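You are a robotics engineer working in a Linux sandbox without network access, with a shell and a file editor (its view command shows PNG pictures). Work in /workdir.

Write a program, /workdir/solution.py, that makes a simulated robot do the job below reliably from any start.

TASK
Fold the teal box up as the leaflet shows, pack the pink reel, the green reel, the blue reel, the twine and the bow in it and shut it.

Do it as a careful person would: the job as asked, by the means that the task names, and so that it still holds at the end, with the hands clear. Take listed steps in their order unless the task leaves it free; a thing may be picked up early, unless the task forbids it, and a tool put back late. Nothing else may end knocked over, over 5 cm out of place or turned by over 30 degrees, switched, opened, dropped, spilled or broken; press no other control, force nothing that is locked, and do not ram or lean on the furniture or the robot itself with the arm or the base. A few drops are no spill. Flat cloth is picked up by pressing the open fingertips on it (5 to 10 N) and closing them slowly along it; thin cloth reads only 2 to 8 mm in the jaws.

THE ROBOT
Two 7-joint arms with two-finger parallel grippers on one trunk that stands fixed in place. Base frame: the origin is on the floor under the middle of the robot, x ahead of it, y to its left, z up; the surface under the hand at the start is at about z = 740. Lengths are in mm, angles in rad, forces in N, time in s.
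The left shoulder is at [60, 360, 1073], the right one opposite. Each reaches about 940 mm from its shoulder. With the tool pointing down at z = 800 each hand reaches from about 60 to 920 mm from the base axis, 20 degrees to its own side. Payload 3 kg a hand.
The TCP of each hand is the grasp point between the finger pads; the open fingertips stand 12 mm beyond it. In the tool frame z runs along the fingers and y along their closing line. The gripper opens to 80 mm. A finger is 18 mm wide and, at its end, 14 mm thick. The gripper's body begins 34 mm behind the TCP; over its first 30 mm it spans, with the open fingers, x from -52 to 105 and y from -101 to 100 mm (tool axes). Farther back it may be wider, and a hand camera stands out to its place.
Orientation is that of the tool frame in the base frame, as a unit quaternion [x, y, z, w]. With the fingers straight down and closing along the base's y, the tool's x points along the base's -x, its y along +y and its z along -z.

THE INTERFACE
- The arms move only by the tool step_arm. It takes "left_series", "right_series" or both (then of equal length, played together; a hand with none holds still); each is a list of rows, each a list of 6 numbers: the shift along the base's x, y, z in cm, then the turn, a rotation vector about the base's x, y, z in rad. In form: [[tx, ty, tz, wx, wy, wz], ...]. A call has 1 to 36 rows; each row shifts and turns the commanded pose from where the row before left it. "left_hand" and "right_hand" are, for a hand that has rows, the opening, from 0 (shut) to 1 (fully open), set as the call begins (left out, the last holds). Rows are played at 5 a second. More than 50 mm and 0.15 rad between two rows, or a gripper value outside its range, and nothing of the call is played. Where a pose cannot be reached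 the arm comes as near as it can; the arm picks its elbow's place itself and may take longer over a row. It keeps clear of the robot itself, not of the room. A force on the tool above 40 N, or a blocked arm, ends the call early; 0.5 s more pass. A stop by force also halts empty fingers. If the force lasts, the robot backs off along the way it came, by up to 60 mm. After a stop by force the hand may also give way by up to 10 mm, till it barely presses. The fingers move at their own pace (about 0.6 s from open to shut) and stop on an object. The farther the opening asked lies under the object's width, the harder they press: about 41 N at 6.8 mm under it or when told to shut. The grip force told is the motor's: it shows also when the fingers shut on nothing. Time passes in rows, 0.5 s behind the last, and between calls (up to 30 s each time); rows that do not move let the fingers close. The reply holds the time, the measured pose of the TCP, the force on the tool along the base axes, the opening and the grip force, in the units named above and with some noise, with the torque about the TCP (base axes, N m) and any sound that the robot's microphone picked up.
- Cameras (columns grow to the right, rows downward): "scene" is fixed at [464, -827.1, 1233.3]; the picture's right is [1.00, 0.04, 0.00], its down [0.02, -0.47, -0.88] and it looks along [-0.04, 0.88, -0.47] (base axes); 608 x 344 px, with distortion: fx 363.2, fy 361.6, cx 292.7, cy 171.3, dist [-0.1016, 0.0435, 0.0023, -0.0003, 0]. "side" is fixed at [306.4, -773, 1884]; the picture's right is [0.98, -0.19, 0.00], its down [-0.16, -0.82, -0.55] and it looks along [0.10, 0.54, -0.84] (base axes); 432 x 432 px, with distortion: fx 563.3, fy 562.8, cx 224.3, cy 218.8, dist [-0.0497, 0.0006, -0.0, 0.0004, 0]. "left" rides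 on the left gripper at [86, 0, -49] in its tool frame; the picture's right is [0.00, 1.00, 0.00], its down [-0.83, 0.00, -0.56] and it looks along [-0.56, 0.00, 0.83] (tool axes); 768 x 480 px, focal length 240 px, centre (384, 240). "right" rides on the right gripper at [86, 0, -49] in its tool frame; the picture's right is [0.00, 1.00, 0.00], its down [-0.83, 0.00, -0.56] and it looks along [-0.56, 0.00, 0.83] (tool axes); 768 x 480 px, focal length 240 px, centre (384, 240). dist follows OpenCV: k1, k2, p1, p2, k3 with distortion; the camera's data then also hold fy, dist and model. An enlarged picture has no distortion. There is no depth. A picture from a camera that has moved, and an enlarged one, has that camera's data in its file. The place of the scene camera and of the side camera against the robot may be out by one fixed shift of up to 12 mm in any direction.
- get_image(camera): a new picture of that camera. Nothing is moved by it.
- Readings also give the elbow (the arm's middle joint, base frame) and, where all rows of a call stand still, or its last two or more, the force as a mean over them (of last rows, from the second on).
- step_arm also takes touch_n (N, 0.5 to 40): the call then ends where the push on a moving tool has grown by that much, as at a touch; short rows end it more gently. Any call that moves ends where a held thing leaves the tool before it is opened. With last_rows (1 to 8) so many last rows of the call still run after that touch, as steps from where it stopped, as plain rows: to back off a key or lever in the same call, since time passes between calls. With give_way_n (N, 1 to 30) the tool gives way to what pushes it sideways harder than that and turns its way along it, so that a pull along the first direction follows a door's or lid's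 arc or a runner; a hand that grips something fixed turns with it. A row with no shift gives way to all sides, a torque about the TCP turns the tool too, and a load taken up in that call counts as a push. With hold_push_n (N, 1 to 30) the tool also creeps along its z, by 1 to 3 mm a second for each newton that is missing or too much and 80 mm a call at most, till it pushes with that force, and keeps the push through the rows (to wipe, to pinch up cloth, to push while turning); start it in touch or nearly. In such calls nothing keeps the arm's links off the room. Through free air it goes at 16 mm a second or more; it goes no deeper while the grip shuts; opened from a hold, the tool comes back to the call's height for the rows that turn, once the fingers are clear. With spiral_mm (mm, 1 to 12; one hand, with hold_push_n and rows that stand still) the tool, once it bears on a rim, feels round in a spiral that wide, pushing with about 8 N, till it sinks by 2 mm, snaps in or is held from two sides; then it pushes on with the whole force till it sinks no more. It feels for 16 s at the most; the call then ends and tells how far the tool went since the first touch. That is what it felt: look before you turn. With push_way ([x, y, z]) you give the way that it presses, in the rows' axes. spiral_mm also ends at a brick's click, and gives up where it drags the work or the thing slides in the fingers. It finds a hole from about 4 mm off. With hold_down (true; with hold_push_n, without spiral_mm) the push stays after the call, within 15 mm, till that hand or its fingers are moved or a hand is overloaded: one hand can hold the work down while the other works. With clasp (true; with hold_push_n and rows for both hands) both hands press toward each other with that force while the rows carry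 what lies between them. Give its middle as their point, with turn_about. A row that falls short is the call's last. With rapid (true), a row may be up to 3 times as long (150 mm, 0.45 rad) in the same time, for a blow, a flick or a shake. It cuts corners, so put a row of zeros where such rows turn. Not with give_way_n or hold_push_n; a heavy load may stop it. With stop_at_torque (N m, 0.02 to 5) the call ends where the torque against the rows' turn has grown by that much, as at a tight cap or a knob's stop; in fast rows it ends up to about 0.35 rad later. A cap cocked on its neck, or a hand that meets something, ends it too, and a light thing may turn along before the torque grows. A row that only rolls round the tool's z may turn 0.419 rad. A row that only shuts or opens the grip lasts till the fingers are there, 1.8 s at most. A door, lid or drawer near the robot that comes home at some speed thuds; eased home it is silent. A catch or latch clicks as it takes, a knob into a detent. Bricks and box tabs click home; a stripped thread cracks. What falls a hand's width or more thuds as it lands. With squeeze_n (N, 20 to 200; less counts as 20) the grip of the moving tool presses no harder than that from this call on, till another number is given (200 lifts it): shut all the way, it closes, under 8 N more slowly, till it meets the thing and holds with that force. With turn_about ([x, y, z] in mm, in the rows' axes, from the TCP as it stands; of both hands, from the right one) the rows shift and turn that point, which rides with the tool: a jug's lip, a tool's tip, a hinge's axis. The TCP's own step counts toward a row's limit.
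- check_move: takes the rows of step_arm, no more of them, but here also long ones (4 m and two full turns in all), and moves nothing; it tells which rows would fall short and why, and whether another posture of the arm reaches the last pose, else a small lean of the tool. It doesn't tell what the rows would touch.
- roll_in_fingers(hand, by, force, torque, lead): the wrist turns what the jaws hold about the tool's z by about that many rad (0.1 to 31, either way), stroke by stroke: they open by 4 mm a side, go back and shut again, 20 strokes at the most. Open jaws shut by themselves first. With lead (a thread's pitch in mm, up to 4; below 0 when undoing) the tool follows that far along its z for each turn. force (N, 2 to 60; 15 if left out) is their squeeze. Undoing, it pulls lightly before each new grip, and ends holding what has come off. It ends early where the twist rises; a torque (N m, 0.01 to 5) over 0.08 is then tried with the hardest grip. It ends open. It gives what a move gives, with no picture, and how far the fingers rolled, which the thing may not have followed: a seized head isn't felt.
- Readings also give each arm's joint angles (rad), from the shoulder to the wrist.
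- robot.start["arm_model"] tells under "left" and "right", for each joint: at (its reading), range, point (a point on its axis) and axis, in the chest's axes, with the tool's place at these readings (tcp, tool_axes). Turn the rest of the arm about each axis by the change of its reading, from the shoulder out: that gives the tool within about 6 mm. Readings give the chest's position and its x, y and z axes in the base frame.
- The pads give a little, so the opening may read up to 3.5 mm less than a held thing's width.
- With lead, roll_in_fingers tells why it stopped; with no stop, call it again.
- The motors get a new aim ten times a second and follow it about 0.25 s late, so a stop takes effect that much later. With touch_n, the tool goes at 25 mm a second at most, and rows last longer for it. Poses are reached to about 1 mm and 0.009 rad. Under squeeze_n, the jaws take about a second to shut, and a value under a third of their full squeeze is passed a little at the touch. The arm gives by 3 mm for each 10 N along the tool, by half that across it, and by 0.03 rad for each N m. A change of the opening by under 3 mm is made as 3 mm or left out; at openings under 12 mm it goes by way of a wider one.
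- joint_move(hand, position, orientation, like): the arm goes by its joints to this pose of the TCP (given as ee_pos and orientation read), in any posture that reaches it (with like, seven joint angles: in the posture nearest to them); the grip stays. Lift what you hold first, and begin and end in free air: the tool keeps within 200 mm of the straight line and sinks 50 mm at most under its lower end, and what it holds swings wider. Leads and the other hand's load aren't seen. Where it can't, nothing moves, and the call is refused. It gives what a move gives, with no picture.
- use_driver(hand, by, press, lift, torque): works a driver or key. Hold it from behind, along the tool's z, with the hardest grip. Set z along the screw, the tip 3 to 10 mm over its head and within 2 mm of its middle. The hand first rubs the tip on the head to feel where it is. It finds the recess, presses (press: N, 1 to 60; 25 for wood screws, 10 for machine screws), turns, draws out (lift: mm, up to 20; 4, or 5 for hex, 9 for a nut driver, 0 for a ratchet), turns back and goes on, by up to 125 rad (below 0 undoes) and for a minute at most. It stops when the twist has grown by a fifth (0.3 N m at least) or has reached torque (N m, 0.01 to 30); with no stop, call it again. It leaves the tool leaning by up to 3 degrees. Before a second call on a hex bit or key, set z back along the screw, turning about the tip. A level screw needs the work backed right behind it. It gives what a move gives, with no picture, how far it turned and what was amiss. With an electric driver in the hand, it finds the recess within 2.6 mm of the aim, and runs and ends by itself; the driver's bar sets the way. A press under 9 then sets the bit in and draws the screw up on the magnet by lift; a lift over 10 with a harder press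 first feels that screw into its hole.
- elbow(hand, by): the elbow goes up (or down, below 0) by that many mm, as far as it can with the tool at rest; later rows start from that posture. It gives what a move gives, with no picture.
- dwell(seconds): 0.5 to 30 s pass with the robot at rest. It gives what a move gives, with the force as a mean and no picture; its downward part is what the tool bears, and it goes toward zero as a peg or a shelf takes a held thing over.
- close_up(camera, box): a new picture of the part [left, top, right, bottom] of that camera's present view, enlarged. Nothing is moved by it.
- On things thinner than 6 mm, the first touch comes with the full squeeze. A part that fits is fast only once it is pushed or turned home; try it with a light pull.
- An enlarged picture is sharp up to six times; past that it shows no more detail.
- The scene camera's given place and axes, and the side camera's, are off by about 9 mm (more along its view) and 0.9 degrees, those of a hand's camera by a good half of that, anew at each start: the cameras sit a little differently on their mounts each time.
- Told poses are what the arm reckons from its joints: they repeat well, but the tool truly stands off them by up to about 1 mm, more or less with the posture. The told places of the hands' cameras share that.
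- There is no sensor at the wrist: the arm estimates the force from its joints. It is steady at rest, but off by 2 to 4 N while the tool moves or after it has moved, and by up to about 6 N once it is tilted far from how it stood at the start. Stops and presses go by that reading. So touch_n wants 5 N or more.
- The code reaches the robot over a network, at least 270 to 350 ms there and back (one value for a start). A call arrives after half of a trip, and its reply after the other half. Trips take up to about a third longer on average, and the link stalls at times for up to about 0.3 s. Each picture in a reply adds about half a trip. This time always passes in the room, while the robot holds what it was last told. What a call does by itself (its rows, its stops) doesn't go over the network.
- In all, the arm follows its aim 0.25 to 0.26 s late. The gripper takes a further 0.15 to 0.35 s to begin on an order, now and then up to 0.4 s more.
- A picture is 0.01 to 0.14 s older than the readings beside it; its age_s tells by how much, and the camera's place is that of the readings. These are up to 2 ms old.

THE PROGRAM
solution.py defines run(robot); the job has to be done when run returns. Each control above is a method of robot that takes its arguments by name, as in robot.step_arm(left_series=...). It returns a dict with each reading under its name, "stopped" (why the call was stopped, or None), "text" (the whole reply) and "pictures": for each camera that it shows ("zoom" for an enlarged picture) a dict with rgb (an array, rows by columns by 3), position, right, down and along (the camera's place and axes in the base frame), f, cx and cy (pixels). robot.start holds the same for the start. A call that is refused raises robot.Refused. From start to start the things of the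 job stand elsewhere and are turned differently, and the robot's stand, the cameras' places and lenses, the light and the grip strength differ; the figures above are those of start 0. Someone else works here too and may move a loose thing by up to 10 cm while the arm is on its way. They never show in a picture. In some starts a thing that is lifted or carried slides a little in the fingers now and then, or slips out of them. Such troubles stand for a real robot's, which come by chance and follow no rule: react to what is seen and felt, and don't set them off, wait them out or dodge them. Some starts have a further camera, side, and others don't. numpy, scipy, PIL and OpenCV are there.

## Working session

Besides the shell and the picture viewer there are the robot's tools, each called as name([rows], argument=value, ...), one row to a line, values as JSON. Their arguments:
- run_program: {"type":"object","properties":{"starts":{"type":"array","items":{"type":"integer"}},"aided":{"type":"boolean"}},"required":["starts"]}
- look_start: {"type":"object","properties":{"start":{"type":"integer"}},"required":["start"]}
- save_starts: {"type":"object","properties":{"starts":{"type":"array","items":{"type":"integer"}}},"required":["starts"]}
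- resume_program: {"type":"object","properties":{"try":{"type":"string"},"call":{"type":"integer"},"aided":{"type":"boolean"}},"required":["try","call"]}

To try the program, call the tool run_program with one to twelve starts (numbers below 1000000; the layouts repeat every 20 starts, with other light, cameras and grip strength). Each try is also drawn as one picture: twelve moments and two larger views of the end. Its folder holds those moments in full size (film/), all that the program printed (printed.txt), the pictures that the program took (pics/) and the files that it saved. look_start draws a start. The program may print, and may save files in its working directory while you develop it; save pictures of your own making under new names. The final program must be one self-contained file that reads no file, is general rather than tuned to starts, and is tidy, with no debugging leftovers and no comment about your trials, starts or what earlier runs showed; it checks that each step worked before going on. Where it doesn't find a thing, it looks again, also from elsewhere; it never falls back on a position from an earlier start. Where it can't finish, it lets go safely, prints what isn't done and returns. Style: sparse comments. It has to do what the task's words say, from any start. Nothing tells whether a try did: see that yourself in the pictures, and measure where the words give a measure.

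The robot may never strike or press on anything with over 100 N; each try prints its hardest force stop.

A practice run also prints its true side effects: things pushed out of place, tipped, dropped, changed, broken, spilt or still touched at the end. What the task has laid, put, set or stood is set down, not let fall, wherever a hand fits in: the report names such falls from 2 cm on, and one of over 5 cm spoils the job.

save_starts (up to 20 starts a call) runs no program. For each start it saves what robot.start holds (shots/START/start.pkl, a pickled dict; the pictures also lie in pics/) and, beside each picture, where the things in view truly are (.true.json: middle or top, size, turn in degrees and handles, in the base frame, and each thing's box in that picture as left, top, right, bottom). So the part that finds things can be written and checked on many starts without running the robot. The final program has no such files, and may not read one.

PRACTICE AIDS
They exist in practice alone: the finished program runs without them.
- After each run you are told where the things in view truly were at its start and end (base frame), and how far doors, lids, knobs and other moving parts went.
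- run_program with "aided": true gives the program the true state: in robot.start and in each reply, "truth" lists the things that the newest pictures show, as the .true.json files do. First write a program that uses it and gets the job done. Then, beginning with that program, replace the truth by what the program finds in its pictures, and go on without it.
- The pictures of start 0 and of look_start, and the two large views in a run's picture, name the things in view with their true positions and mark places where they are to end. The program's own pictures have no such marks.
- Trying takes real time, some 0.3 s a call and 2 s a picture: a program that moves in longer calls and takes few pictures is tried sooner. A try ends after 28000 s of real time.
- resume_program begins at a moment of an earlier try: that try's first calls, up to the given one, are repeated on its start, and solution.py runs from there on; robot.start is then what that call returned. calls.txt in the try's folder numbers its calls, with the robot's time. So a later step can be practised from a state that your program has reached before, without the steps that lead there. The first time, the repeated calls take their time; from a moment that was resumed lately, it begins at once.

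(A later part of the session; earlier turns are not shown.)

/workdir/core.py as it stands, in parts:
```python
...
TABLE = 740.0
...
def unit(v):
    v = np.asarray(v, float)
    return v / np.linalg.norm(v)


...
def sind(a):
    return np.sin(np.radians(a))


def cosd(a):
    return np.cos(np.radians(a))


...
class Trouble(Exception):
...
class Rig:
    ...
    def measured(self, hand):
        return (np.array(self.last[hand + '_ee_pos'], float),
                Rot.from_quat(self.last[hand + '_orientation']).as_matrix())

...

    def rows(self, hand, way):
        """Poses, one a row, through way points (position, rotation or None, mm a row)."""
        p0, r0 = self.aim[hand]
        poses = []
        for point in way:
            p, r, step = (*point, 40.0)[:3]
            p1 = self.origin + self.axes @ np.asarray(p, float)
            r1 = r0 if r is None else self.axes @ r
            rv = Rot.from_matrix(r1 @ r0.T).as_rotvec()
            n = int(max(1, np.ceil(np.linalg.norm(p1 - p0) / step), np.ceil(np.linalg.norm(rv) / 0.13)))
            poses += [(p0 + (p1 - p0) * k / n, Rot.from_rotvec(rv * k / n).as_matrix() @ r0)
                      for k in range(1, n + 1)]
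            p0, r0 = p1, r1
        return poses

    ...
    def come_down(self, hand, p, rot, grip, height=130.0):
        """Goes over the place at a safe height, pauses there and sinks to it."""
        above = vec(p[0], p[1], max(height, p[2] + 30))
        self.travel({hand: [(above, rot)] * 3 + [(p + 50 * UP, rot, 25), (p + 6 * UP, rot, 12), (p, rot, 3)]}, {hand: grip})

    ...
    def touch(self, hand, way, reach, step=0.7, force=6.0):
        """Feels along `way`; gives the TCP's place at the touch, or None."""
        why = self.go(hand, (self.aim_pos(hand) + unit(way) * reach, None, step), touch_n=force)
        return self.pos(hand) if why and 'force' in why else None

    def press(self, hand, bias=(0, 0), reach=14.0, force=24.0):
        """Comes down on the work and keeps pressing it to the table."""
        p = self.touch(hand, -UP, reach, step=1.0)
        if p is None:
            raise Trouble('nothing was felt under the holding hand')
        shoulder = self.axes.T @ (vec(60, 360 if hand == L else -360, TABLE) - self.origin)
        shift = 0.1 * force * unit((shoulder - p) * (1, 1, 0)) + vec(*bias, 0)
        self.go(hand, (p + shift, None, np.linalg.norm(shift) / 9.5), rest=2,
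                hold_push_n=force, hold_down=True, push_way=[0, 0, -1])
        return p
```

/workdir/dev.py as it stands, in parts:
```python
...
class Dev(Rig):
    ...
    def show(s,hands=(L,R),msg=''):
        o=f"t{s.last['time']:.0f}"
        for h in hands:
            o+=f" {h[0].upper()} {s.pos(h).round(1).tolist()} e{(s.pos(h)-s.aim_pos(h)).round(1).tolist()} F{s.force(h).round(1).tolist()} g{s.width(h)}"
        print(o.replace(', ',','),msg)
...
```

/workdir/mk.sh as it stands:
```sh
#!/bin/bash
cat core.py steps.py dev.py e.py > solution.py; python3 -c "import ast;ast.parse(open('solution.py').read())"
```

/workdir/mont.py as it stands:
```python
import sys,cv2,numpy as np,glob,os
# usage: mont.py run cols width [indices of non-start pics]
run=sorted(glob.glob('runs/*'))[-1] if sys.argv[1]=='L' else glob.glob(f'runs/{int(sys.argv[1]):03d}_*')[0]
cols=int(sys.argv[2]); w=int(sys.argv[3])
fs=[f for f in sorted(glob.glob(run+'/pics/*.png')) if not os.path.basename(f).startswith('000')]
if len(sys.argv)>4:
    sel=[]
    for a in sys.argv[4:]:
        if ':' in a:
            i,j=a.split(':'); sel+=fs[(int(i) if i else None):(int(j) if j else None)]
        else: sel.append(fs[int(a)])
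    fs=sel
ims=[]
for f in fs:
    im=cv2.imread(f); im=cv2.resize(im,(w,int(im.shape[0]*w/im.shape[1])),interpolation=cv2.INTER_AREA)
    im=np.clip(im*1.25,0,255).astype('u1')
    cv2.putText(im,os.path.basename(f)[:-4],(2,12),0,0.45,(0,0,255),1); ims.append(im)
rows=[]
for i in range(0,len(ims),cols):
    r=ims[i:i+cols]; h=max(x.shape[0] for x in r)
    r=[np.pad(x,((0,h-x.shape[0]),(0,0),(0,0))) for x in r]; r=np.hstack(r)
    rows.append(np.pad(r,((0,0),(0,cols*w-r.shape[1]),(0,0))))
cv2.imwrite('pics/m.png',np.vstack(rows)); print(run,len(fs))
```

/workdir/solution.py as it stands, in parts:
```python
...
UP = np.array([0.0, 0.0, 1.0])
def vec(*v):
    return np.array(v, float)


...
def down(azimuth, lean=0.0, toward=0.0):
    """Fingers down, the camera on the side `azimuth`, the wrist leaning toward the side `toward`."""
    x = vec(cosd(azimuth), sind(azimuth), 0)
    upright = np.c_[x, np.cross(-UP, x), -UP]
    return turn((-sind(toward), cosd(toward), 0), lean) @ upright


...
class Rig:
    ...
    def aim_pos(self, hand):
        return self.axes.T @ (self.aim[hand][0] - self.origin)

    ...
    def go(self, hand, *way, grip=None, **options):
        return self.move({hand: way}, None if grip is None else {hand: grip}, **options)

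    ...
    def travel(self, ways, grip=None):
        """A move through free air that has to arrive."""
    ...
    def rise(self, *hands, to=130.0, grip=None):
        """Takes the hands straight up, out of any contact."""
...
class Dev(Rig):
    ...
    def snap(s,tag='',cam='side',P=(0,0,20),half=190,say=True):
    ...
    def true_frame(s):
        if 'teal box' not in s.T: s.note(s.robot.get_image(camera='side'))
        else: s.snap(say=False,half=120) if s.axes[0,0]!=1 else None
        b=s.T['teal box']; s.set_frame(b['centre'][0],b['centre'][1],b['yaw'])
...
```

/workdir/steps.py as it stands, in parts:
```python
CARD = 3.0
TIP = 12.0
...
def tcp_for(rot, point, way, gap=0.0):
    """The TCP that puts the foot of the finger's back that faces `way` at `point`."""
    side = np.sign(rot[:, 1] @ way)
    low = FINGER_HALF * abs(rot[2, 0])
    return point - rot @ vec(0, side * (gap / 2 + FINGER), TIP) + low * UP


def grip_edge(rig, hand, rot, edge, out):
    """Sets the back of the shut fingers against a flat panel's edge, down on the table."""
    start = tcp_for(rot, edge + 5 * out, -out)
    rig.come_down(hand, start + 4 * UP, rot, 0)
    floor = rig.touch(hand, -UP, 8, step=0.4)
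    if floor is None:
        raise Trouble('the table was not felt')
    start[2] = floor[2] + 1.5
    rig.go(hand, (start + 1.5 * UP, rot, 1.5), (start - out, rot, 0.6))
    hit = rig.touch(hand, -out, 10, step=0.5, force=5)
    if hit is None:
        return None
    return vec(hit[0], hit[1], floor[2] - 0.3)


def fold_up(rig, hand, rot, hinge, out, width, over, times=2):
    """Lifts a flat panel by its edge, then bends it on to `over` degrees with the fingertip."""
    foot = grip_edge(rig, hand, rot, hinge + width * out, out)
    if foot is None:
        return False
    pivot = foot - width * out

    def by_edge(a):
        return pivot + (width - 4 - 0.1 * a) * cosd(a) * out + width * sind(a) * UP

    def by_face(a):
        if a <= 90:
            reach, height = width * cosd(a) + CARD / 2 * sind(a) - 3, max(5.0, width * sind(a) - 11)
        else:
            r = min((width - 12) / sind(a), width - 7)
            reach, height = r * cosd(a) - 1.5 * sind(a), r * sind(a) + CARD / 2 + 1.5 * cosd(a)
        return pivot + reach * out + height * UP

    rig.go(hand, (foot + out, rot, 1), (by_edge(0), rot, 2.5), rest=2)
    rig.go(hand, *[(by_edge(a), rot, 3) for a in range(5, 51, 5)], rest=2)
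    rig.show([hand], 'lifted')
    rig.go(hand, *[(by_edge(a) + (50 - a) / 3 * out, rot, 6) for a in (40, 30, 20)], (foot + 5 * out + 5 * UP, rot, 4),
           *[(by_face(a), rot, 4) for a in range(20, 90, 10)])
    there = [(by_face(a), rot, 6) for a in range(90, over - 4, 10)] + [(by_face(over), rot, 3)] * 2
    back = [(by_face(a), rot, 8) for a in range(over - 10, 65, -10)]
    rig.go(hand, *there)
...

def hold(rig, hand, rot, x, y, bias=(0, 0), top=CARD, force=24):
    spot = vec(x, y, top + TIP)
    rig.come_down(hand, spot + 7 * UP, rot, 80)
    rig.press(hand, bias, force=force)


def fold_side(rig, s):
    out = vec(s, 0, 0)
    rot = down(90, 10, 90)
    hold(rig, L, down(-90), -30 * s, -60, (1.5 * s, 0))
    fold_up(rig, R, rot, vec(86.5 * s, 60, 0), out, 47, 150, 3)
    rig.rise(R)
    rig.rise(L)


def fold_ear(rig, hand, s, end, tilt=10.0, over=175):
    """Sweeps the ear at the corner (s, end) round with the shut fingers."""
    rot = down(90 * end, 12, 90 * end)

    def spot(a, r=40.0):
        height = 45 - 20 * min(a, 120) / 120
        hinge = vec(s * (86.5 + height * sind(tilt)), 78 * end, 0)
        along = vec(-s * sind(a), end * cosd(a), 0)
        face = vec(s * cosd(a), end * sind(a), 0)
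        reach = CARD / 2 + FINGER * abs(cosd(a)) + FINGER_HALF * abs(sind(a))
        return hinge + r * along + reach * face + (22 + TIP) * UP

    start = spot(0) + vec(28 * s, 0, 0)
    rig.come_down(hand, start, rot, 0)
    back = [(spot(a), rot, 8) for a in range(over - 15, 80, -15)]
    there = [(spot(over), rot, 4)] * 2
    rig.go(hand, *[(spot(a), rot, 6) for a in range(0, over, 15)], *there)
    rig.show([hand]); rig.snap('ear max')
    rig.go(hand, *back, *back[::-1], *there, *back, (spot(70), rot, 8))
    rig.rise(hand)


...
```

resume_program(try="032_start2", call=92, aided=true)

```text
start 2: the program ran to its end; ended at 324 s after 19 calls; force stops 0; side effects: rb box is still touched; rb box inner is still touched; rb box back is still touched; rb box lid is still touched; picture: runs/034_start2/film.png
truly, at the start (base frame, mm): teal box middle [528.0, -179.0, 741.0], turned 178.0 degrees; pink reel middle [709.0, 117.0, 757.0], turned 62.0 degrees; teal box inside top [528.0, -181.0, 743.0], turned 178.0 degrees; green reel middle [635.0, 66.0, 757.0], turned 62.0 degrees; blue reel middle [635.0, 157.0, 757.0], turned 62.0 degrees; twine middle [561.0, 106.0, 757.0], turned 62.0 degrees; bow middle [561.0, 196.0, 757.0], turned 62.0 degrees; teal box back wall middle [524.0, -284.0, 741.0], turned to -0.0 degrees (shut 90.0, open 0.0); teal box left back ear middle [634.0, -288.0, 741.0], turned to 0.0 degrees (shut 90.0, open 0.0); teal box left side middle [638.0, -183.0, 741.0], turned to 0.0 degrees (shut 90.0, open 0.0); yellow t-shirt middle [601.0, 409.0, 770.0], its own corners (two of the hem, then the upper outer ends) [[571.0, 397.0, 751.0], [596.0, 392.0, 741.0], [661.0, 324.0, 741.0], [578.0, 510.0, 742.0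]], the middle of its top edge [647.0, 427.0, 742.0], 22% lying open; teal box lid middle [521.0, -384.0, 741.0], turned to 0.0 degrees (shut 90.0, open 0.0); gift wrap work board middle [617.0, 121.0, 744.0], turned 62.0 degrees; teal box left lid wing middle [621.0, -391.0, 741.0], turned to 0.0 degrees (shut 90.0, open 0.0); teal box right back ear middle [415.0, -279.0, 741.0], turned to 0.0 degrees (shut 90.0, open 0.0); teal box right side middle [418.0, -175.0, 741.0], turned to 0.0 degrees (shut 90.0, open 0.0)
truly, at the end (base frame, mm): teal box middle [527.0, -180.0, 741.0], turned 177.0 degrees; pink reel middle [709.0, 117.0, 757.0], turned 62.0 degrees; teal box inside top [527.0, -182.0, 743.0], turned 177.0 degrees; green reel middle [635.0, 66.0, 757.0], turned 62.0 degrees; blue reel middle [635.0, 157.0, 757.0], turned 62.0 degrees; twine middle [561.0, 106.0, 757.0], turned 62.0 degrees; bow middle [561.0, 196.0, 757.0], turned 62.0 degrees; teal box wall top middle [531.0, -103.0, 790.0], turned to 59.6 degrees (shut 90.0, open 0.0); teal box inner wall middle [529.0, -129.0, 790.0], turned to 31.8 degrees (shut 90.0, open 0.0); teal box front wall middle [531.0, -99.0, 765.0], turned to 92.0 degrees (shut 90.0, open 0.0); teal box back wall middle [522.0, -285.0, 741.0], turned to -0.0 degrees (shut 90.0, open 0.0); teal box left front ear middle [592.0, -115.0, 767.0], turned to 110.9 degrees (shut 90.0, open 0.0); teal box right back ear middle [431.0, -280.0, 765.0], turned to -6.9 degrees (shut 90.0, open 0.0); teal box right front ear middle [469.0, -110.0, 767.0], turned to 112.8 degrees (shut 90.0, open 0.0); teal box right side middle [439.0, -176.0, 765.0], turned to 84.9 degrees (shut 90.0, open 0.0); teal box left side middle [616.0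, -184.0, 765.0], turned to 84.8 degrees (shut 90.0, open 0.0)
truly, parts that move: teal box back wall turns from 90 (shut) to 0 (open) degrees: -0 at the start, -0 to -0 on the way, -0 at the end; teal box left back ear turns from 90 (shut) to 0 (open) degrees: 0 at the start, -1.4 to 0 on the way, -1.3 at the end; teal box left side turns from 90 (shut) to 0 (open) degrees: 0 at the start, 0 to 91.5 on the way, 84.8 at the end; teal box lid turns from 90 (shut) to 0 (open) degrees: 0 at the start, 0 to 0 on the way, 0 at the end; teal box left lid wing turns from 90 (shut) to 0 (open) degrees: 0 at the start, 0 to 0 on the way, 0 at the end; teal box right back ear turns from 90 (shut) to 0 (open) degrees: 0 at the start, -6.9 to 0 on the way, -6.9 at the end; teal box right side turns from 90 (shut) to 0 (open) degrees: 0 at the start, 0 to 92 on the way, 84.9 at the end; teal box inner wall turns from 90 (shut) to 0 (open) degrees: 1 at the start, 1 to 31.8 on the way, 31.8 at the end
t305 L [-14.0,-121.2,109.2] e[1.0,-0.2,0.2] F[-0.1,-4.7,0.3] g50.3 R [38.1,79.4,14.8] e[0.0,0.0,0.0] F[1.8,3.4,18.1] g79.9 
   [-83.  97.] BOX(0,0,1 yaw178 tilt0) fw=86 iw=5 lbe=-1 lfe=94 rbe=-7 rfe=98 rs=81 wt=6
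t308 L [-14.8,-106.9,104.3] e[0.2,-0.6,0.5] F[1.6,-3.7,2.8] g50.3 R [38.1,79.4,14.8] e[0.0,0.0,0.0] F[1.7,3.4,18.1] g79.9 
   [-68.  92.] BOX(0,0,1 yaw178 tilt0) fw=92 iw=8 lbe=-1 lfe=98 rbe=-7 rfe=100 rs=81 wt=9
t311 L [-14.5,-94.6,97.2] e[0.5,0.5,2.4] F[-0.3,-4.0,3.9] g50.3 R [38.1,79.3,14.8] e[0.0,-0.1,0.0] F[1.6,3.5,17.9] g79.9 
   [-57.  83.] BOX(0,0,1 yaw178 tilt0) fw=93 iw=13 lbe=-1 lfe=108 rbe=-7 rfe=114 rs=81 wt=19
t313 L [-14.2,-87.9,86.2] e[0.8,1.0,2.9] F[0.3,-0.2,6.1] g50.7 R [38.1,79.3,14.8] e[0.0,-0.1,0.0] F[1.6,3.3,18.1] g79.9 
   [-51.  71.] BOX(0,0,1 yaw178 tilt0) fw=93 iw=13 lfe=106 ls=78 rbe=-7 rfe=114 rs=81 wt=37
t316 L [-14.5,-81.7,74.5] e[0.5,-1.7,1.5] F[1.8,-5.0,5.9] g49.6 R [38.1,79.3,14.8] e[0.0,-0.1,0.0] F[1.5,3.5,17.9] g79.9 
   [-42  61] BOX(0,0,1 yaw178 tilt0) fw=93 iw=14 lfe=108 ls=80 rbe=-7 rfe=110 rs=80 wt=55
t318 L [-15.5,-79.3,69.3] e[-0.5,-3.3,3.3] F[3.7,-11.2,10.4] g49.0 R [37.8,79.6,14.8] e[-0.2,0.2,0.0] F[0.9,4.2,17.4] g79.9 
   [-38  54] BOX(-0,1,1 yaw178 tilt0) fw=93 iw=23 lfe=110 ls=81 rbe=-7 rfe=111 rs=81 wt=56
t321 L [-16.3,-77.8,66.0] e[-1.3,-4.8,8.0] F[5.3,-16.4,20.5] g48.3 R [37.8,80.3,15.1] e[-0.2,0.9,0.3] F[-0.6,5.2,19.0] g79.9 
   [-35  46] BOX(-1,2,1 yaw177 tilt0) fw=93 iw=30 lfe=110 ls=83 rbe=-7 rfe=112 rs=83 wt=56
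t323 L [-17.3,-74.5,63.7] e[-2.3,-3.5,13.7] F[6.1,-18.5,29.0] g48.3 R [37.8,80.4,15.1] e[-0.2,1.0,0.3] F[-0.7,5.8,19.0] g79.9 
   [-33  38] BOX(-1,2,1 yaw177 tilt0) fw=92 iw=32 lfe=111 ls=85 rbe=-7 rfe=113 rs=85 wt=59
```

```bash
cd /workdir && ls runs/034_start2/pics | tail -20 && python3 mont.py L 3 450 -6: 
```

```text
133_side.json
133_side.png
134_zoom.json
134_zoom.png
136_zoom.json
136_zoom.png
139_zoom.json
139_zoom.png
141_zoom.json
141_zoom.png
143_zoom.json
143_zoom.png
145_zoom.json
145_zoom.png
147_zoom.json
147_zoom.png
149_zoom.json
149_zoom.png
runs/034_start2 6
```

View /workdir/pics/m.png

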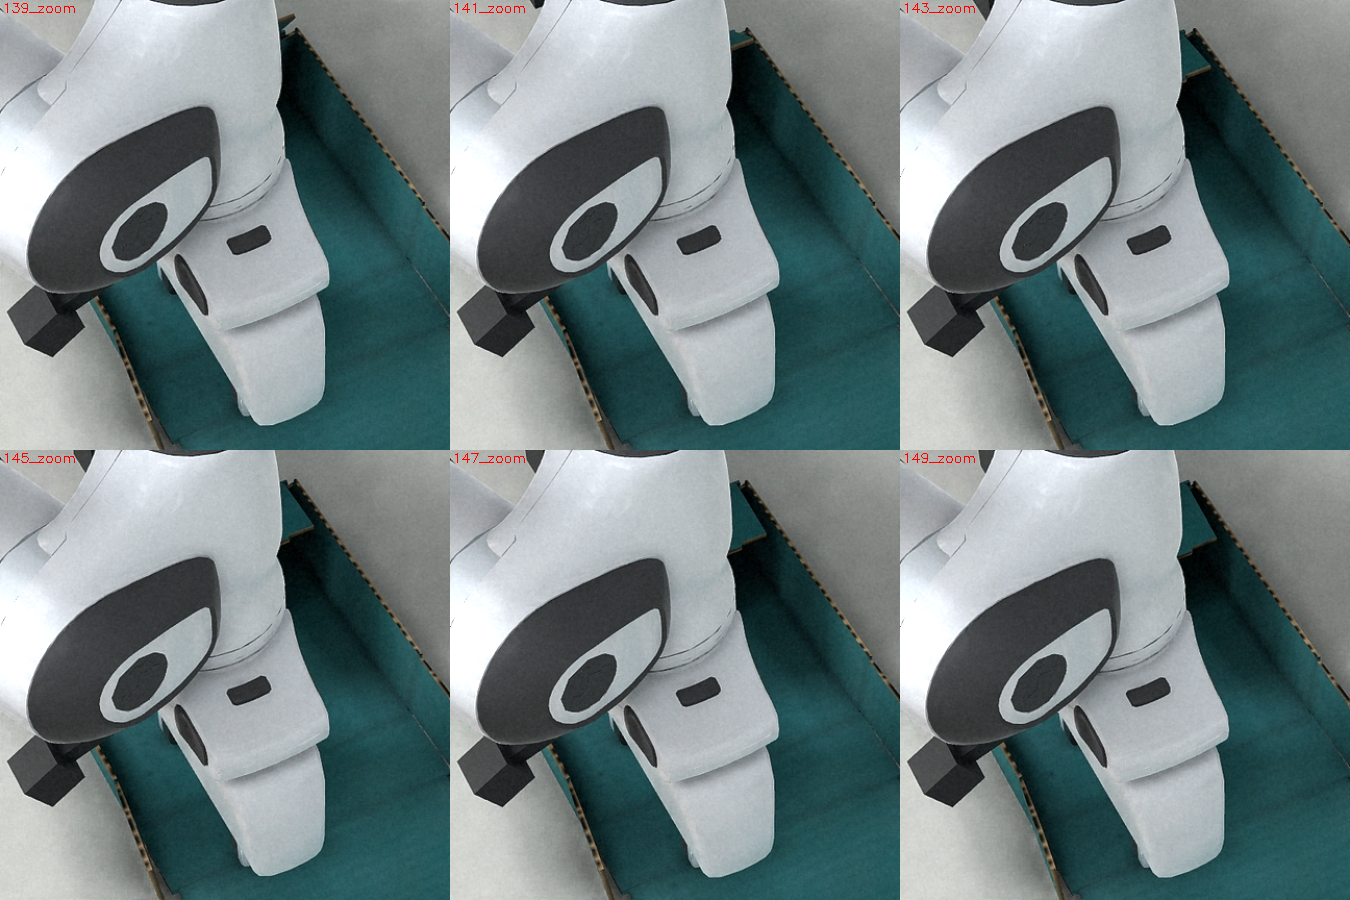

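```bash
cd /workdir
python3 - <<'E'
s=open('steps.py').read()
old=s[s.index("def fold_side"):s.index("def fold_ear")]
new='''def fold_side(rig, s, lay_back):
    out = vec(s, 0, 0)
    rot = down(90, 10, 90)
    hold(rig, L, down(-90), -30 * s, -60, (1.5 * s, 0))
    fold_up(rig, R, rot, vec(86.5 * s, 50, 0), out, 47, 168, 2)
    rig.snap('rest')
    if lay_back:
        p = rig.aim_pos(R)
        rig.go(R, (vec(p[0], 50, 75), rot), (vec(55 * s, 50, 75), rot), (vec(55 * s, 50, 48), rot, 10),
               (vec(87 * s, 50, 48), rot, 5), (vec(87 * s, 50, 48), rot), (vec(65 * s, 50, 48), rot, 8))
    rig.rise(R)
    rig.rise(L)
    rig.snap('free')


'''
s=s.replace(old,new)
s=s.replace("def fold_ear(rig, hand, s, end, tilt=10.0, over=175):","def fold_ear(rig, hand, s, end, tilt=8.0, over=170):")
s=s.replace("(22 + TIP) * UP","(30 + TIP) * UP").replace("height = 45 - 20 * min(a, 120) / 120","height = 45 - 12 * min(a, 120) / 120")
open('steps.py','w').write(s)
E
ls runs/026_start2 runs/027_start2; sed -n '/^def main/,$p' runs/026_start2/solution.py runs/027_start2/solution.py 2>/dev/null | head -60
```

```text
runs/026_start2:
calls.txt
film
film.png
pics
printed.txt
solution.py

runs/027_start2:
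calls.txt
film
film.png
pics
printed.txt
solution.py
def main(g):
    g.true_frame()
    g.travel({L:[(vec(0,-200,200),down(-90))],R:[(vec(0,200,200),down(90))]})
    fold_side(g,1); g.snap('near'); g.true_frame()
    fold_side(g,-1); g.snap('far'); g.true_frame()
    g.travel({L:[(vec(0,-130,130),down(-90))]})
    hold(g,R,down(90),0,62)
    fold_ear(g,L,1,-1); g.snap('ear')
    fold_ear(g,L,-1,-1); g.snap('ear')
import numpy as np
import cv2
from scipy.spatial.transform import Rotation as Rot

L, R = 'left', 'right'
TABLE = 740.0
UP = np.array([0.0, 0.0, 1.0])


def vec(*v):
    return np.array(v, float)


def unit(v):
    v = np.asarray(v, float)
    return v / np.linalg.norm(v)


def turn(axis, deg):
    return Rot.from_rotvec(unit(axis) * np.radians(deg)).as_matrix()


def sind(a):
    return np.sin(np.radians(a))


def cosd(a):
    return np.cos(np.radians(a))


def down(azimuth, lean=0.0, toward=0.0):
    """Fingers down, the camera on the side `azimuth`, the wrist leaning toward the side `toward`."""
    x = vec(cosd(azimuth), sind(azimuth), 0)
    upright = np.c_[x, np.cross(-UP, x), -UP]
    return turn((-sind(toward), cosd(toward), 0), lean) @ upright


class Trouble(Exception):
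    pass


class Rig:
    """Both arms, commanded in a work frame that lies on the table."""

    def __init__(self, robot):
        self.robot = robot
        self.last = robot.start
        self.origin, self.axes = vec(0, 0, TABLE), np.eye(3)
        self.aim = {h: self.measured(h) for h in (L, R)}

    def set_frame(self, x, y, yaw):
```

```bash
cd /workdir && sed -n '/^def main/,$p' runs/027_start2/solution.py; cat > e.py <<'E'
def main(g):
    g.true_frame()
    g.travel({L:[(vec(0,-200,200),down(-90))],R:[(vec(0,200,200),down(90))]})
    fold_side(g,1,True); g.true_frame()
    fold_side(g,-1,False); g.true_frame()
    g.travel({L:[(vec(0,-130,130),down(-90))]})
    hold(g,R,down(0),15,150)
    fold_ear(g,L,1,-1); g.snap('ear')
    fold_ear(g,L,-1,-1); g.snap('ear')
E
./mk.sh
```

```text
def main(g):
    g.true_frame()
    g.travel({L:[(vec(0,-130,130),down(-90))]})
    hold(g,R,down(0),15,150)
    fold_ear(g,L,1,-1); g.snap('ear')
    fold_ear(g,L,-1,-1); g.snap('ear')
    g.rise(R); g.true_frame()
    hold(g,R,down(0),40,80,(0,-1))
    raise_front(g)
```

run_program(starts=[2], aided=true)

```text
start 2: the program ran to its end; ended at 193 s after 59 calls; force stops 1, the hardest at 40 N; side effects: rb box back is still touched; rb box lid is still touched; picture: runs/035_start2/film.png
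truly, at the start (base frame, mm): teal box middle [528.0, -179.0, 741.0], turned 178.0 degrees; pink reel middle [709.0, 117.0, 757.0], turned 62.0 degrees; teal box inside top [528.0, -181.0, 743.0], turned 178.0 degrees; green reel middle [635.0, 66.0, 757.0], turned 62.0 degrees; blue reel middle [635.0, 157.0, 757.0], turned 62.0 degrees; twine middle [561.0, 106.0, 757.0], turned 62.0 degrees; bow middle [561.0, 196.0, 757.0], turned 62.0 degrees; teal box back wall middle [524.0, -284.0, 741.0], turned to -0.0 degrees (shut 90.0, open 0.0); teal box left back ear middle [634.0, -288.0, 741.0], turned to 0.0 degrees (shut 90.0, open 0.0); teal box left side middle [638.0, -183.0, 741.0], turned to 0.0 degrees (shut 90.0, open 0.0); yellow t-shirt middle [601.0, 409.0, 770.0], its own corners (two of the hem, then the upper outer ends) [[571.0, 397.0, 751.0], [596.0, 392.0, 741.0], [661.0, 324.0, 741.0], [578.0, 510.0, 742.0]], the middle of its top edge [647.0, 427.0, 742.0], 22% lying open; teal box lid middle [521.0, -384.0, 741.0], turned to 0.0 degrees (shut 90.0, open 0.0); gift wrap work board middle [617.0, 121.0, 744.0], turned 62.0 degrees; teal box left lid wing middle [621.0, -391.0, 741.0], turned to 0.0 degrees (shut 90.0, open 0.0); teal box right back ear middle [415.0, -279.0, 741.0], turned to 0.0 degrees (shut 90.0, open 0.0); teal box right side middle [418.0, -175.0, 741.0], turned to 0.0 degrees (shut 90.0, open 0.0)
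truly, at the end (base frame, mm): teal box middle [536.0, -181.0, 741.0], turned 178.0 degrees; pink reel middle [709.0, 117.0, 757.0], turned 62.0 degrees; teal box inside top [536.0, -183.0, 743.0], turned 178.0 degrees; green reel middle [635.0, 66.0, 757.0], turned 62.0 degrees; blue reel middle [635.0, 157.0, 757.0], turned 62.0 degrees; twine middle [561.0, 106.0, 757.0], turned 62.0 degrees; bow middle [561.0, 196.0, 757.0], turned 62.0 degrees; teal box back wall middle [532.0, -286.0, 741.0], turned to -0.0 degrees (shut 90.0, open 0.0); teal box lid middle [527.0, -386.0, 741.0], turned to 0.0 degrees (shut 90.0, open 0.0); teal box left front ear middle [601.0, -107.0, 769.0], turned to 93.6 degrees (shut 90.0, open 0.0); teal box right lid wing middle [427.0, -385.0, 742.0], turned to 0.0 degrees (shut 90.0, open 0.0); teal box right back ear middle [422.0, -281.0, 742.0], turned to 0.4 degrees (shut 90.0, open 0.0); teal box left back ear middle [636.0, -286.0, 762.0], turned to -32.5 degrees (shut 90.0, open 0.0); teal box left lid wing middle [627.0, -393.0, 741.0], turned to 0.0 degrees (shut 90.0, open 0.0); teal box front wall middle [541.0, -76.0, 742.0], turned to 0.0 degrees (shut 90.0, open 0.0); teal box wall top middle [542.0, -49.0, 742.0], turned to -0.0 degrees (shut 90.0, open 0.0)
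truly, parts that move: teal box back wall turns from 90 (shut) to 0 (open) degrees: -0 at the start, -0 to -0 on the way, -0 at the end; teal box left back ear turns from 90 (shut) to 0 (open) degrees: 0 at the start, -41.5 to 0 on the way, -32.5 at the end; teal box left side turns from 90 (shut) to 0 (open) degrees: 0 at the start, 0 to 150.9 on the way, 80.6 at the end; teal box lid turns from 90 (shut) to 0 (open) degrees: 0 at the start, 0 to 0 on the way, 0 at the end; teal box left lid wing turns from 90 (shut) to 0 (open) degrees: 0 at the start, 0 to 0 on the way, 0 at the end; teal box right back ear turns from 90 (shut) to 0 (open) degrees: 0 at the start, 0 to 0.4 on the way, 0.4 at the end; teal box right side turns from 90 (shut) to 0 (open) degrees: 0 at the start, 0 to 0.4 on the way, 0 at the end; teal box inner wall turns from 90 (shut) to 0 (open) degrees: 0 at the start, 0 to 0 on the way, -0 at the end
t30 R [146.6,52.1,13.8] e[4.1,-0.1,0.8] F[-0.4,-0.4,0.4] g8.8 stopped in row 5 (right hand): the force on the tool passed its limit at 40 N (the readings are from after the stop); the commanded pose is now the measured one
t35 R [124.0,52.1,48.3] e[0.1,-0.2,-0.7] F[0.5,0.0,-0.4] g0.0 lifted
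t47 R [59.5,52.0,21.1] e[-0.5,-0.2,-0.2] F[0.2,-0.3,0.4] g0.0 
   max BOX(-7,1,2 yaw178 tilt0)
   rest BOX(-8,1,2 yaw178 tilt0)
t68 L [-31.0,-60.0,129.3] e[-3.9,1.7,-0.7] F[-0.6,-0.7,0.0] g79.9 OFF 
   free BOX(-8,2,2 yaw178 tilt0)
t101 R [-128.3,53.7,50.6] e[-2.6,1.4,1.6] F[-6.6,0.4,1.1] g0.0 lifted
t113 R [-64.6,52.9,32.5] e[-2.8,0.6,11.2] F[-0.4,1.8,24.1] g0.0 the right forearm leant on something, up to 15 N
t113 R [-64.6,52.9,32.5] e[-2.8,0.6,11.2] F[-0.4,1.8,24.1] g0.0 
   max BOX(-0,2,1 yaw177 tilt0) lbe=-42 lfe=-42 ls=151
   rest BOX(-0,2,1 yaw177 tilt0) lbe=-33 lfe=-32 ls=85
   free BOX(0,0,2 yaw178 tilt0) lbe=-33 lfe=-32 ls=85
t156 L [69.4,-41.2,42.1] e[0.8,0.1,0.1] F[-1.1,-1.9,-0.5] g0.0 
   ear max BOX(0,0,1 yaw178 tilt0) lbe=-33
   ear BOX(0,0,1 yaw178 tilt0) lbe=-33
t180 L [-68.2,-41.5,42.0] e[0.4,-0.2,0.0] F[2.7,-1.0,0.5] g0.0 
   ear max BOX(0,0,2 yaw178 tilt0) lbe=-33 lfe=170 ls=81
   ear BOX(0,0,1 yaw178 tilt0) lbe=-32 lfe=94
```

```bash
cd /workdir && sed -n 1,22p runs/035_start2/calls.txt | cut -c1-260; grep -h "passed its limit" runs/0[23]*/printed.txt | cut -c1-110
```

```text
1 3.6 s step_arm
2 7.8 s step_arm
3 10.8 s step_arm
4 14.0 s step_arm
5 19.1 s step_arm
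6 22.5 s step_arm
7 24.8 s step_arm
8 28.3 s step_arm
9 30.1 s step_arm
10 35.3 s step_arm
11 42.2 s step_arm
12 46.8 s step_arm
13 47.2 s get_image
14 47.7 s close_up
15 55.9 s step_arm
16 58.8 s step_arm
17 59.1 s close_up
18 63.5 s step_arm
19 65.8 s step_arm
20 68.3 s step_arm
21 68.6 s close_up
22 69.1 s close_up
t45 R p[137.2, 43.9, 12.4] e[4.7, -1.1, 0.5] a0.3 F[0.1, -0.3, 0.6] g9.9 stopped in row 5 (right hand): the fo
t62 R p[130.6, 44.7, 12.2] e[1.6, -0.3, 0.3] a0.4 F[-0.3, -0.2, 0.6] g0.0 stopped in row 6 (right hand): the f
t76 R p[136.7, 61.5, 15.2] e[6.9, 1.5, 2.0] a0.7 F[2.0, 1.2, 1.5] g9.9 stopped in row 6 (right hand): the forc
t88 R p[146.6, 59.7, 13.3] e[11.6, -0.3, -1.2] a0.1 F[0.4, 0.7, 3.2] g0.0 stopped in row 4 (right hand): the f
t116 L [119.9,-118.4,35.5] e[1.1,-0.4,1.5] F[0.9,-1.1,0.0] g9.9 stopped in row 7 (left hand): the force on the
t154 L [49.6,-92.0,37.5] e[-22.6,-52.5,3.5] F[-0.3,0.2,-0.4] g0.0 stopped in row 23 (right hand): the force on
t269 L [-20.2,-72.0,78.9] e[-5.2,-2.0,26.9] F[2.3,-7.4,8.5] g49.6 stopped in row 4 (left hand): the force on t
t271 L [-20.5,-65.8,73.0] e[-5.5,0.2,21.0] F[1.1,-2.3,1.6] g36.4 stopped in row 7 (left hand): the force on th
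t274 L [-22.1,-61.4,67.9] e[-7.1,4.6,29.9] F[0.4,-2.5,5.5] g36.0 stopped in row 8 (left hand): the force on th
t277 L [-23.7,-59.4,67.5] e[-8.7,6.6,41.5] F[0.2,-2.8,5.9] g36.0 stopped in row 7 (left hand): the force on th
t280 L [-23.7,-57.2,67.8] e[-8.7,12.8,41.8] F[-1.1,-1.8,6.0] g28.2 stopped in row 7 (left hand): the force on 
t282 L [-23.9,-56.4,67.1] e[-8.9,17.6,41.1] F[-0.6,-1.8,6.8] g20.1 stopped in row 7 (left hand): the force on 
t285 L [-24.3,-58.0,66.7] e[-9.3,19.0,40.7] F[-0.6,-1.7,6.3] g13.9 stopped in row 8 (left hand): the force on 
t288 L [-23.8,-61.7,63.8] e[-8.8,16.8,37.8] F[0.3,0.5,3.4] g0.7 stopped in row 8 (left hand): the force on the
t309 L [-20.6,-75.7,72.3] e[-5.6,-5.7,22.3] F[2.8,-5.3,6.1] g49.6 stopped in row 2 (left hand): the force on t
TROUBLE stopped in row 2 (left hand): the force on the tool passed its limit at 45 N (the readings are from af
t286 L [-15.8,-178.9,83.1] e[-0.8,-57.9,-24.9] F[-1.2,-1.0,-1.4] g50.3 stopped in row 16 (right hand): the for
TROUBLE stopped in row 16 (right hand): the force on the tool passed its limit at 40 N (the readings are from 
t302 L [-16.0,-180.8,82.9] e[-1.0,-14.8,-9.1] F[0.1,0.5,-0.7] g50.3 stopped in row 4 (right hand): the force o
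TROUBLE stopped in row 4 (right hand): the force on the tool passed its limit at 40 N (the readings are from a
t30 R [146.6,52.1,13.8] e[4.1,-0.1,0.8] F[-0.4,-0.4,0.4] g8.8 stopped in row 5 (right hand): the force on the 
```

```bash
cd /workdir
python3 - <<'E'
s=open('steps.py').read()
a=s.index("def grip_edge"); b=s.index("def hold(")
new='''def grip_edge(rig, hand, rot, edge, out):
    """Sets the back of the shut fingers against a flat panel's edge, just over the table."""
    start = tcp_for(rot, edge + 5 * out, -out)
    rig.come_down(hand, start + 4 * UP, rot, 0)
    floor = rig.touch(hand, -UP, 8, step=0.4)
    if floor is None:
        raise Trouble('the table was not felt')
    start[2] = floor[2] + 1.5
    rig.go(hand, (start + 1.5 * UP, rot, 1.5), (start - out, rot, 0.6))
    hit = rig.touch(hand, -out, 10, step=0.5, force=5)
    if hit is None:
        return None
    return vec(hit[0], hit[1], floor[2] + 0.3 - 0.7 * out @ rig.outward(hand))


def fold_up(rig, hand, rot, hinge, out, width, over, times=2):
    """Lifts a flat panel by its edge, then bends it on to `over` degrees with the fingertip."""
    foot = grip_edge(rig, hand, rot, hinge + width * out, out)
    if foot is None:
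        return False
    pivot = foot - width * out

    def by_edge(a):
        return pivot + (width - 4 - 0.1 * a) * cosd(a) * out + width * sind(a) * UP

    def by_face(a):
        if a <= 90:
            reach, height = width * cosd(a) + CARD / 2 * sind(a) - 3, max(5.0, width * sind(a) - 11)
        else:
            r = min((width - 12) / sind(a), width - 7)
            reach, height = r * cosd(a) - 1.5 * sind(a), r * sind(a) + CARD / 2 + 1.5 * cosd(a)
        return pivot + reach * out + height * UP

    rig.go(hand, (foot + out, rot, 1), (by_edge(0), rot, 1.7), rest=2)
    rig.show([hand], 'pushed %s' % foot.round(1))
    rig.go(hand, *[(by_edge(a), rot, 3) for a in range(5, 51, 5)], rest=2)
    rig.show([hand], 'lifted')
    rig.go(hand, *[(by_edge(a) + (50 - a) / 3 * out, rot, 6) for a in (40, 30, 20)], (foot + 5 * out + 5 * UP, rot, 4),
           *[(by_face(a), rot, 4) for a in range(20, 90, 10)])
    there = [(by_face(a), rot, 6) for a in range(90, over - 4, 10)] + [(by_face(over), rot, 3)] * 2
    back = [(by_face(a), rot, 8) for a in range(over - 10, 65, -10)]
    rig.go(hand, *there)
    rig.show([hand]); rig.snap('max')
    rig.go(hand, *(back + there) * (times - 1), *back, (by_face(70) + 12 * out, rot, 6))
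    return True


'''
s=s[:a]+new+s[b:]
s=s.replace('''    rot = down(90, 10, 90)
    hold(rig, L, down(-90), -30 * s, -60, (1.5 * s, 0))
    fold_up(rig, R, rot, vec(86.5 * s, 50, 0), out, 47, 168, 2)''','''    rot = down(90)
    hold(rig, L, down(-90, 6, -90), -30 * s, -56, (1.5 * s, 0))
    fold_up(rig, R, rot, vec(86.5 * s, 56, 0), out, 47, 168, 2)''').replace("50, 75)","56, 75)").replace("50, 48)","56, 48)")
s=s.replace("start = spot(0) + vec(28 * s, 0, 0)","start = spot(0) + vec(40 * s, 0, 0)")
open('steps.py','w').write(s)
c=open('core.py').read()
c=c.replace('''    def rows(self''','''    def outward(self, hand):
        """The level direction from the arm's shoulder to its hand."""
        shoulder = vec(60, 360 if hand == L else -360, 0)
        return self.axes.T @ unit((self.measured(hand)[0] - shoulder) * (1, 1, 0))

    def rows(self''')
c=c.replace('''        shoulder = self.axes.T @ (vec(60, 360 if hand == L else -360, TABLE) - self.origin)
        shift = 0.1 * force * unit((shoulder - p) * (1, 1, 0)) + vec(*bias, 0)
''','''        shift = vec(*bias, 0) - 0.1 * force * self.outward(hand)
''')
open('core.py','w').write(c)
E
./mk.sh
```

```text
(no output)
```

run_program(starts=[2], aided=true)

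```text
start 2: the program ran to its end; ended at 89 s after 27 calls; force stops 0; side effects: rb box is still touched; picture: runs/036_start2/film.png
truly, at the start (base frame, mm): teal box middle [528.0, -179.0, 741.0], turned 178.0 degrees; pink reel middle [709.0, 117.0, 757.0], turned 62.0 degrees; teal box inside top [528.0, -181.0, 743.0], turned 178.0 degrees; green reel middle [635.0, 66.0, 757.0], turned 62.0 degrees; blue reel middle [635.0, 157.0, 757.0], turned 62.0 degrees; twine middle [561.0, 106.0, 757.0], turned 62.0 degrees; bow middle [561.0, 196.0, 757.0], turned 62.0 degrees; teal box back wall middle [524.0, -284.0, 741.0], turned to -0.0 degrees (shut 90.0, open 0.0); teal box left back ear middle [634.0, -288.0, 741.0], turned to 0.0 degrees (shut 90.0, open 0.0); teal box left side middle [638.0, -183.0, 741.0], turned to 0.0 degrees (shut 90.0, open 0.0); yellow t-shirt middle [601.0, 409.0, 770.0], its own corners (two of the hem, then the upper outer ends) [[571.0, 397.0, 751.0], [596.0, 392.0, 741.0], [661.0, 324.0, 741.0], [578.0, 510.0, 742.0]], the middle of its top edge [647.0, 427.0, 742.0], 22% lying open; teal box lid middle [521.0, -384.0, 741.0], turned to 0.0 degrees (shut 90.0, open 0.0); gift wrap work board middle [617.0, 121.0, 744.0], turned 62.0 degrees; teal box left lid wing middle [621.0, -391.0, 741.0], turned to 0.0 degrees (shut 90.0, open 0.0); teal box right back ear middle [415.0, -279.0, 741.0], turned to 0.0 degrees (shut 90.0, open 0.0); teal box right side middle [418.0, -175.0, 741.0], turned to 0.0 degrees (shut 90.0, open 0.0)
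truly, at the end (base frame, mm): teal box middle [522.0, -179.0, 741.0], turned 178.0 degrees; pink reel middle [709.0, 117.0, 757.0], turned 62.0 degrees; teal box inside top [522.0, -181.0, 743.0], turned 178.0 degrees; green reel middle [635.0, 66.0, 757.0], turned 62.0 degrees; blue reel middle [635.0, 157.0, 757.0], turned 62.0 degrees; twine middle [561.0, 106.0, 757.0], turned 62.0 degrees; bow middle [561.0, 196.0, 757.0], turned 62.0 degrees; teal box front wall middle [525.0, -74.0, 742.0], turned to 0.0 degrees (shut 90.0, open 0.0); teal box left back ear middle [629.0, -287.0, 742.0], turned to 0.0 degrees (shut 90.0, open 0.0); teal box left side middle [632.0, -182.0, 742.0], turned to 0.2 degrees (shut 90.0, open 0.0); teal box wall top middle [526.0, -47.0, 742.0], turned to -0.0 degrees (shut 90.0, open 0.0); teal box right side middle [432.0, -177.0, 765.0], turned to 81.7 degrees (shut 90.0, open 0.0); teal box right front ear middle [419.0, -74.0, 762.0], turned to -33.8 degrees (shut 90.0, open 0.0); teal box inner wall middle [526.0, -21.0, 742.0], turned to -0.0 degrees (shut 90.0, open 0.0); teal box left front ear middle [635.0, -75.0, 742.0], turned to 0.0 degrees (shut 90.0, open 0.0); teal box left lid wing middle [616.0, -390.0, 742.0], turned to 0.1 degrees (shut 90.0, open 0.0)
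truly, parts that move: teal box back wall turns from 90 (shut) to 0 (open) degrees: -0 at the start, -0 to -0 on the way, 0 at the end; teal box left back ear turns from 90 (shut) to 0 (open) degrees: 0 at the start, 0 to 0 on the way, 0 at the end; teal box left side turns from 90 (shut) to 0 (open) degrees: 0 at the start, 0 to 0.2 on the way, 0.2 at the end; teal box lid turns from 90 (shut) to 0 (open) degrees: 0 at the start, 0 to 0 on the way, 0 at the end; teal box left lid wing turns from 90 (shut) to 0 (open) degrees: 0 at the start, 0 to 0.1 on the way, 0.1 at the end; teal box right back ear turns from 90 (shut) to 0 (open) degrees: 0 at the start, -76 to 0 on the way, -38 at the end; teal box right side turns from 90 (shut) to 0 (open) degrees: 0 at the start, 0 to 160.2 on the way, 81.7 at the end; teal box inner wall turns from 90 (shut) to 0 (open) degrees: 0 at the start, 0 to 0 on the way, -0 at the end
t30 R [145.4,56.8,12.8] e[2.6,0.7,-0.4] F[8.5,1.1,3.8] g0.0 pushed [146.8  56.2  13.2]
t35 R [127.2,57.4,48.3] e[2.9,1.2,-0.9] F[9.8,4.8,4.2] g0.0 lifted
t47 R [60.8,55.9,26.8] e[0.4,-0.3,5.2] F[9.6,2.1,14.4] g0.0 
   max BOX(-3,1,1 yaw179 tilt0) rbe=-76 rfe=-76 rs=160
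   rest BOX(-2,1,1 yaw179 tilt0) rbe=-38 rfe=-38 rs=88
   free BOX(3,0,2 yaw178 tilt0) rbe=-38 rfe=-37 rs=82
TROUBLE the table was not felt ['    fold_up(rig, R, rot, vec(86.5 * s, 56, 0), out, 47, 168, 2)', '  File "solution.py", line 202, in fold_up', '  File "solution.py", line 191, in grip_edge']
```

```bash
cd /workdir && python3 - <<'E'
s=open('steps.py').read()
s=s.replace("floor = rig.touch(hand, -UP, 8, step=0.4)","floor = rig.touch(hand, -UP, 13, step=0.4)")
s=s.replace('''def hold(rig, hand, rot, x, y, bias=(0, 0), top=CARD, force=24):''','''def hold(rig, hand, rot, x, y, bias=(0, 0), top=CARD, force=24, gap=80):''').replace("spot + 7 * UP, rot, 80)","spot + 7 * UP, rot, gap)")
s=s.replace("    rig.press(hand, bias, force=force)\n","    rig.press(hand, bias, force=force)\n    rig.true_frame(); rig.show([hand], 'held')\n")
a=s.index("def fold_side"); b=s.index("def fold_ear")
s=s[:a]+'''def fold_side(rig, s, gap):
    out = vec(s, 0, 0)
    rot = down(90)
    hold(rig, L, down(-90, 3, -90), -31 * s, -56, (1.5 * s, 0), gap=gap)
    fold_up(rig, R, rot, vec(86.5 * s, 56, 0), out, 47, 166, 2)
    rig.snap('rest')
    rig.rise(R)
    rig.rise(L)
    rig.snap('free')


'''+s[b:]
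open('steps.py','w').write(s)
E
cat > e.py <<'E'
def main(g):
    g.true_frame()
    g.travel({L:[(vec(0,-200,200),down(-90))],R:[(vec(0,200,200),down(90))]})
    fold_side(g,1,80); g.true_frame()
    fold_side(g,-1,62); g.true_frame()
    g.travel({L:[(vec(0,-130,130),down(-90))]})
    hold(g,R,down(0),15,150)
    fold_ear(g,L,1,-1); g.snap('ear')
    fold_ear(g,L,-1,-1); g.snap('ear')
E
./mk.sh
```

```text
(no output)
```

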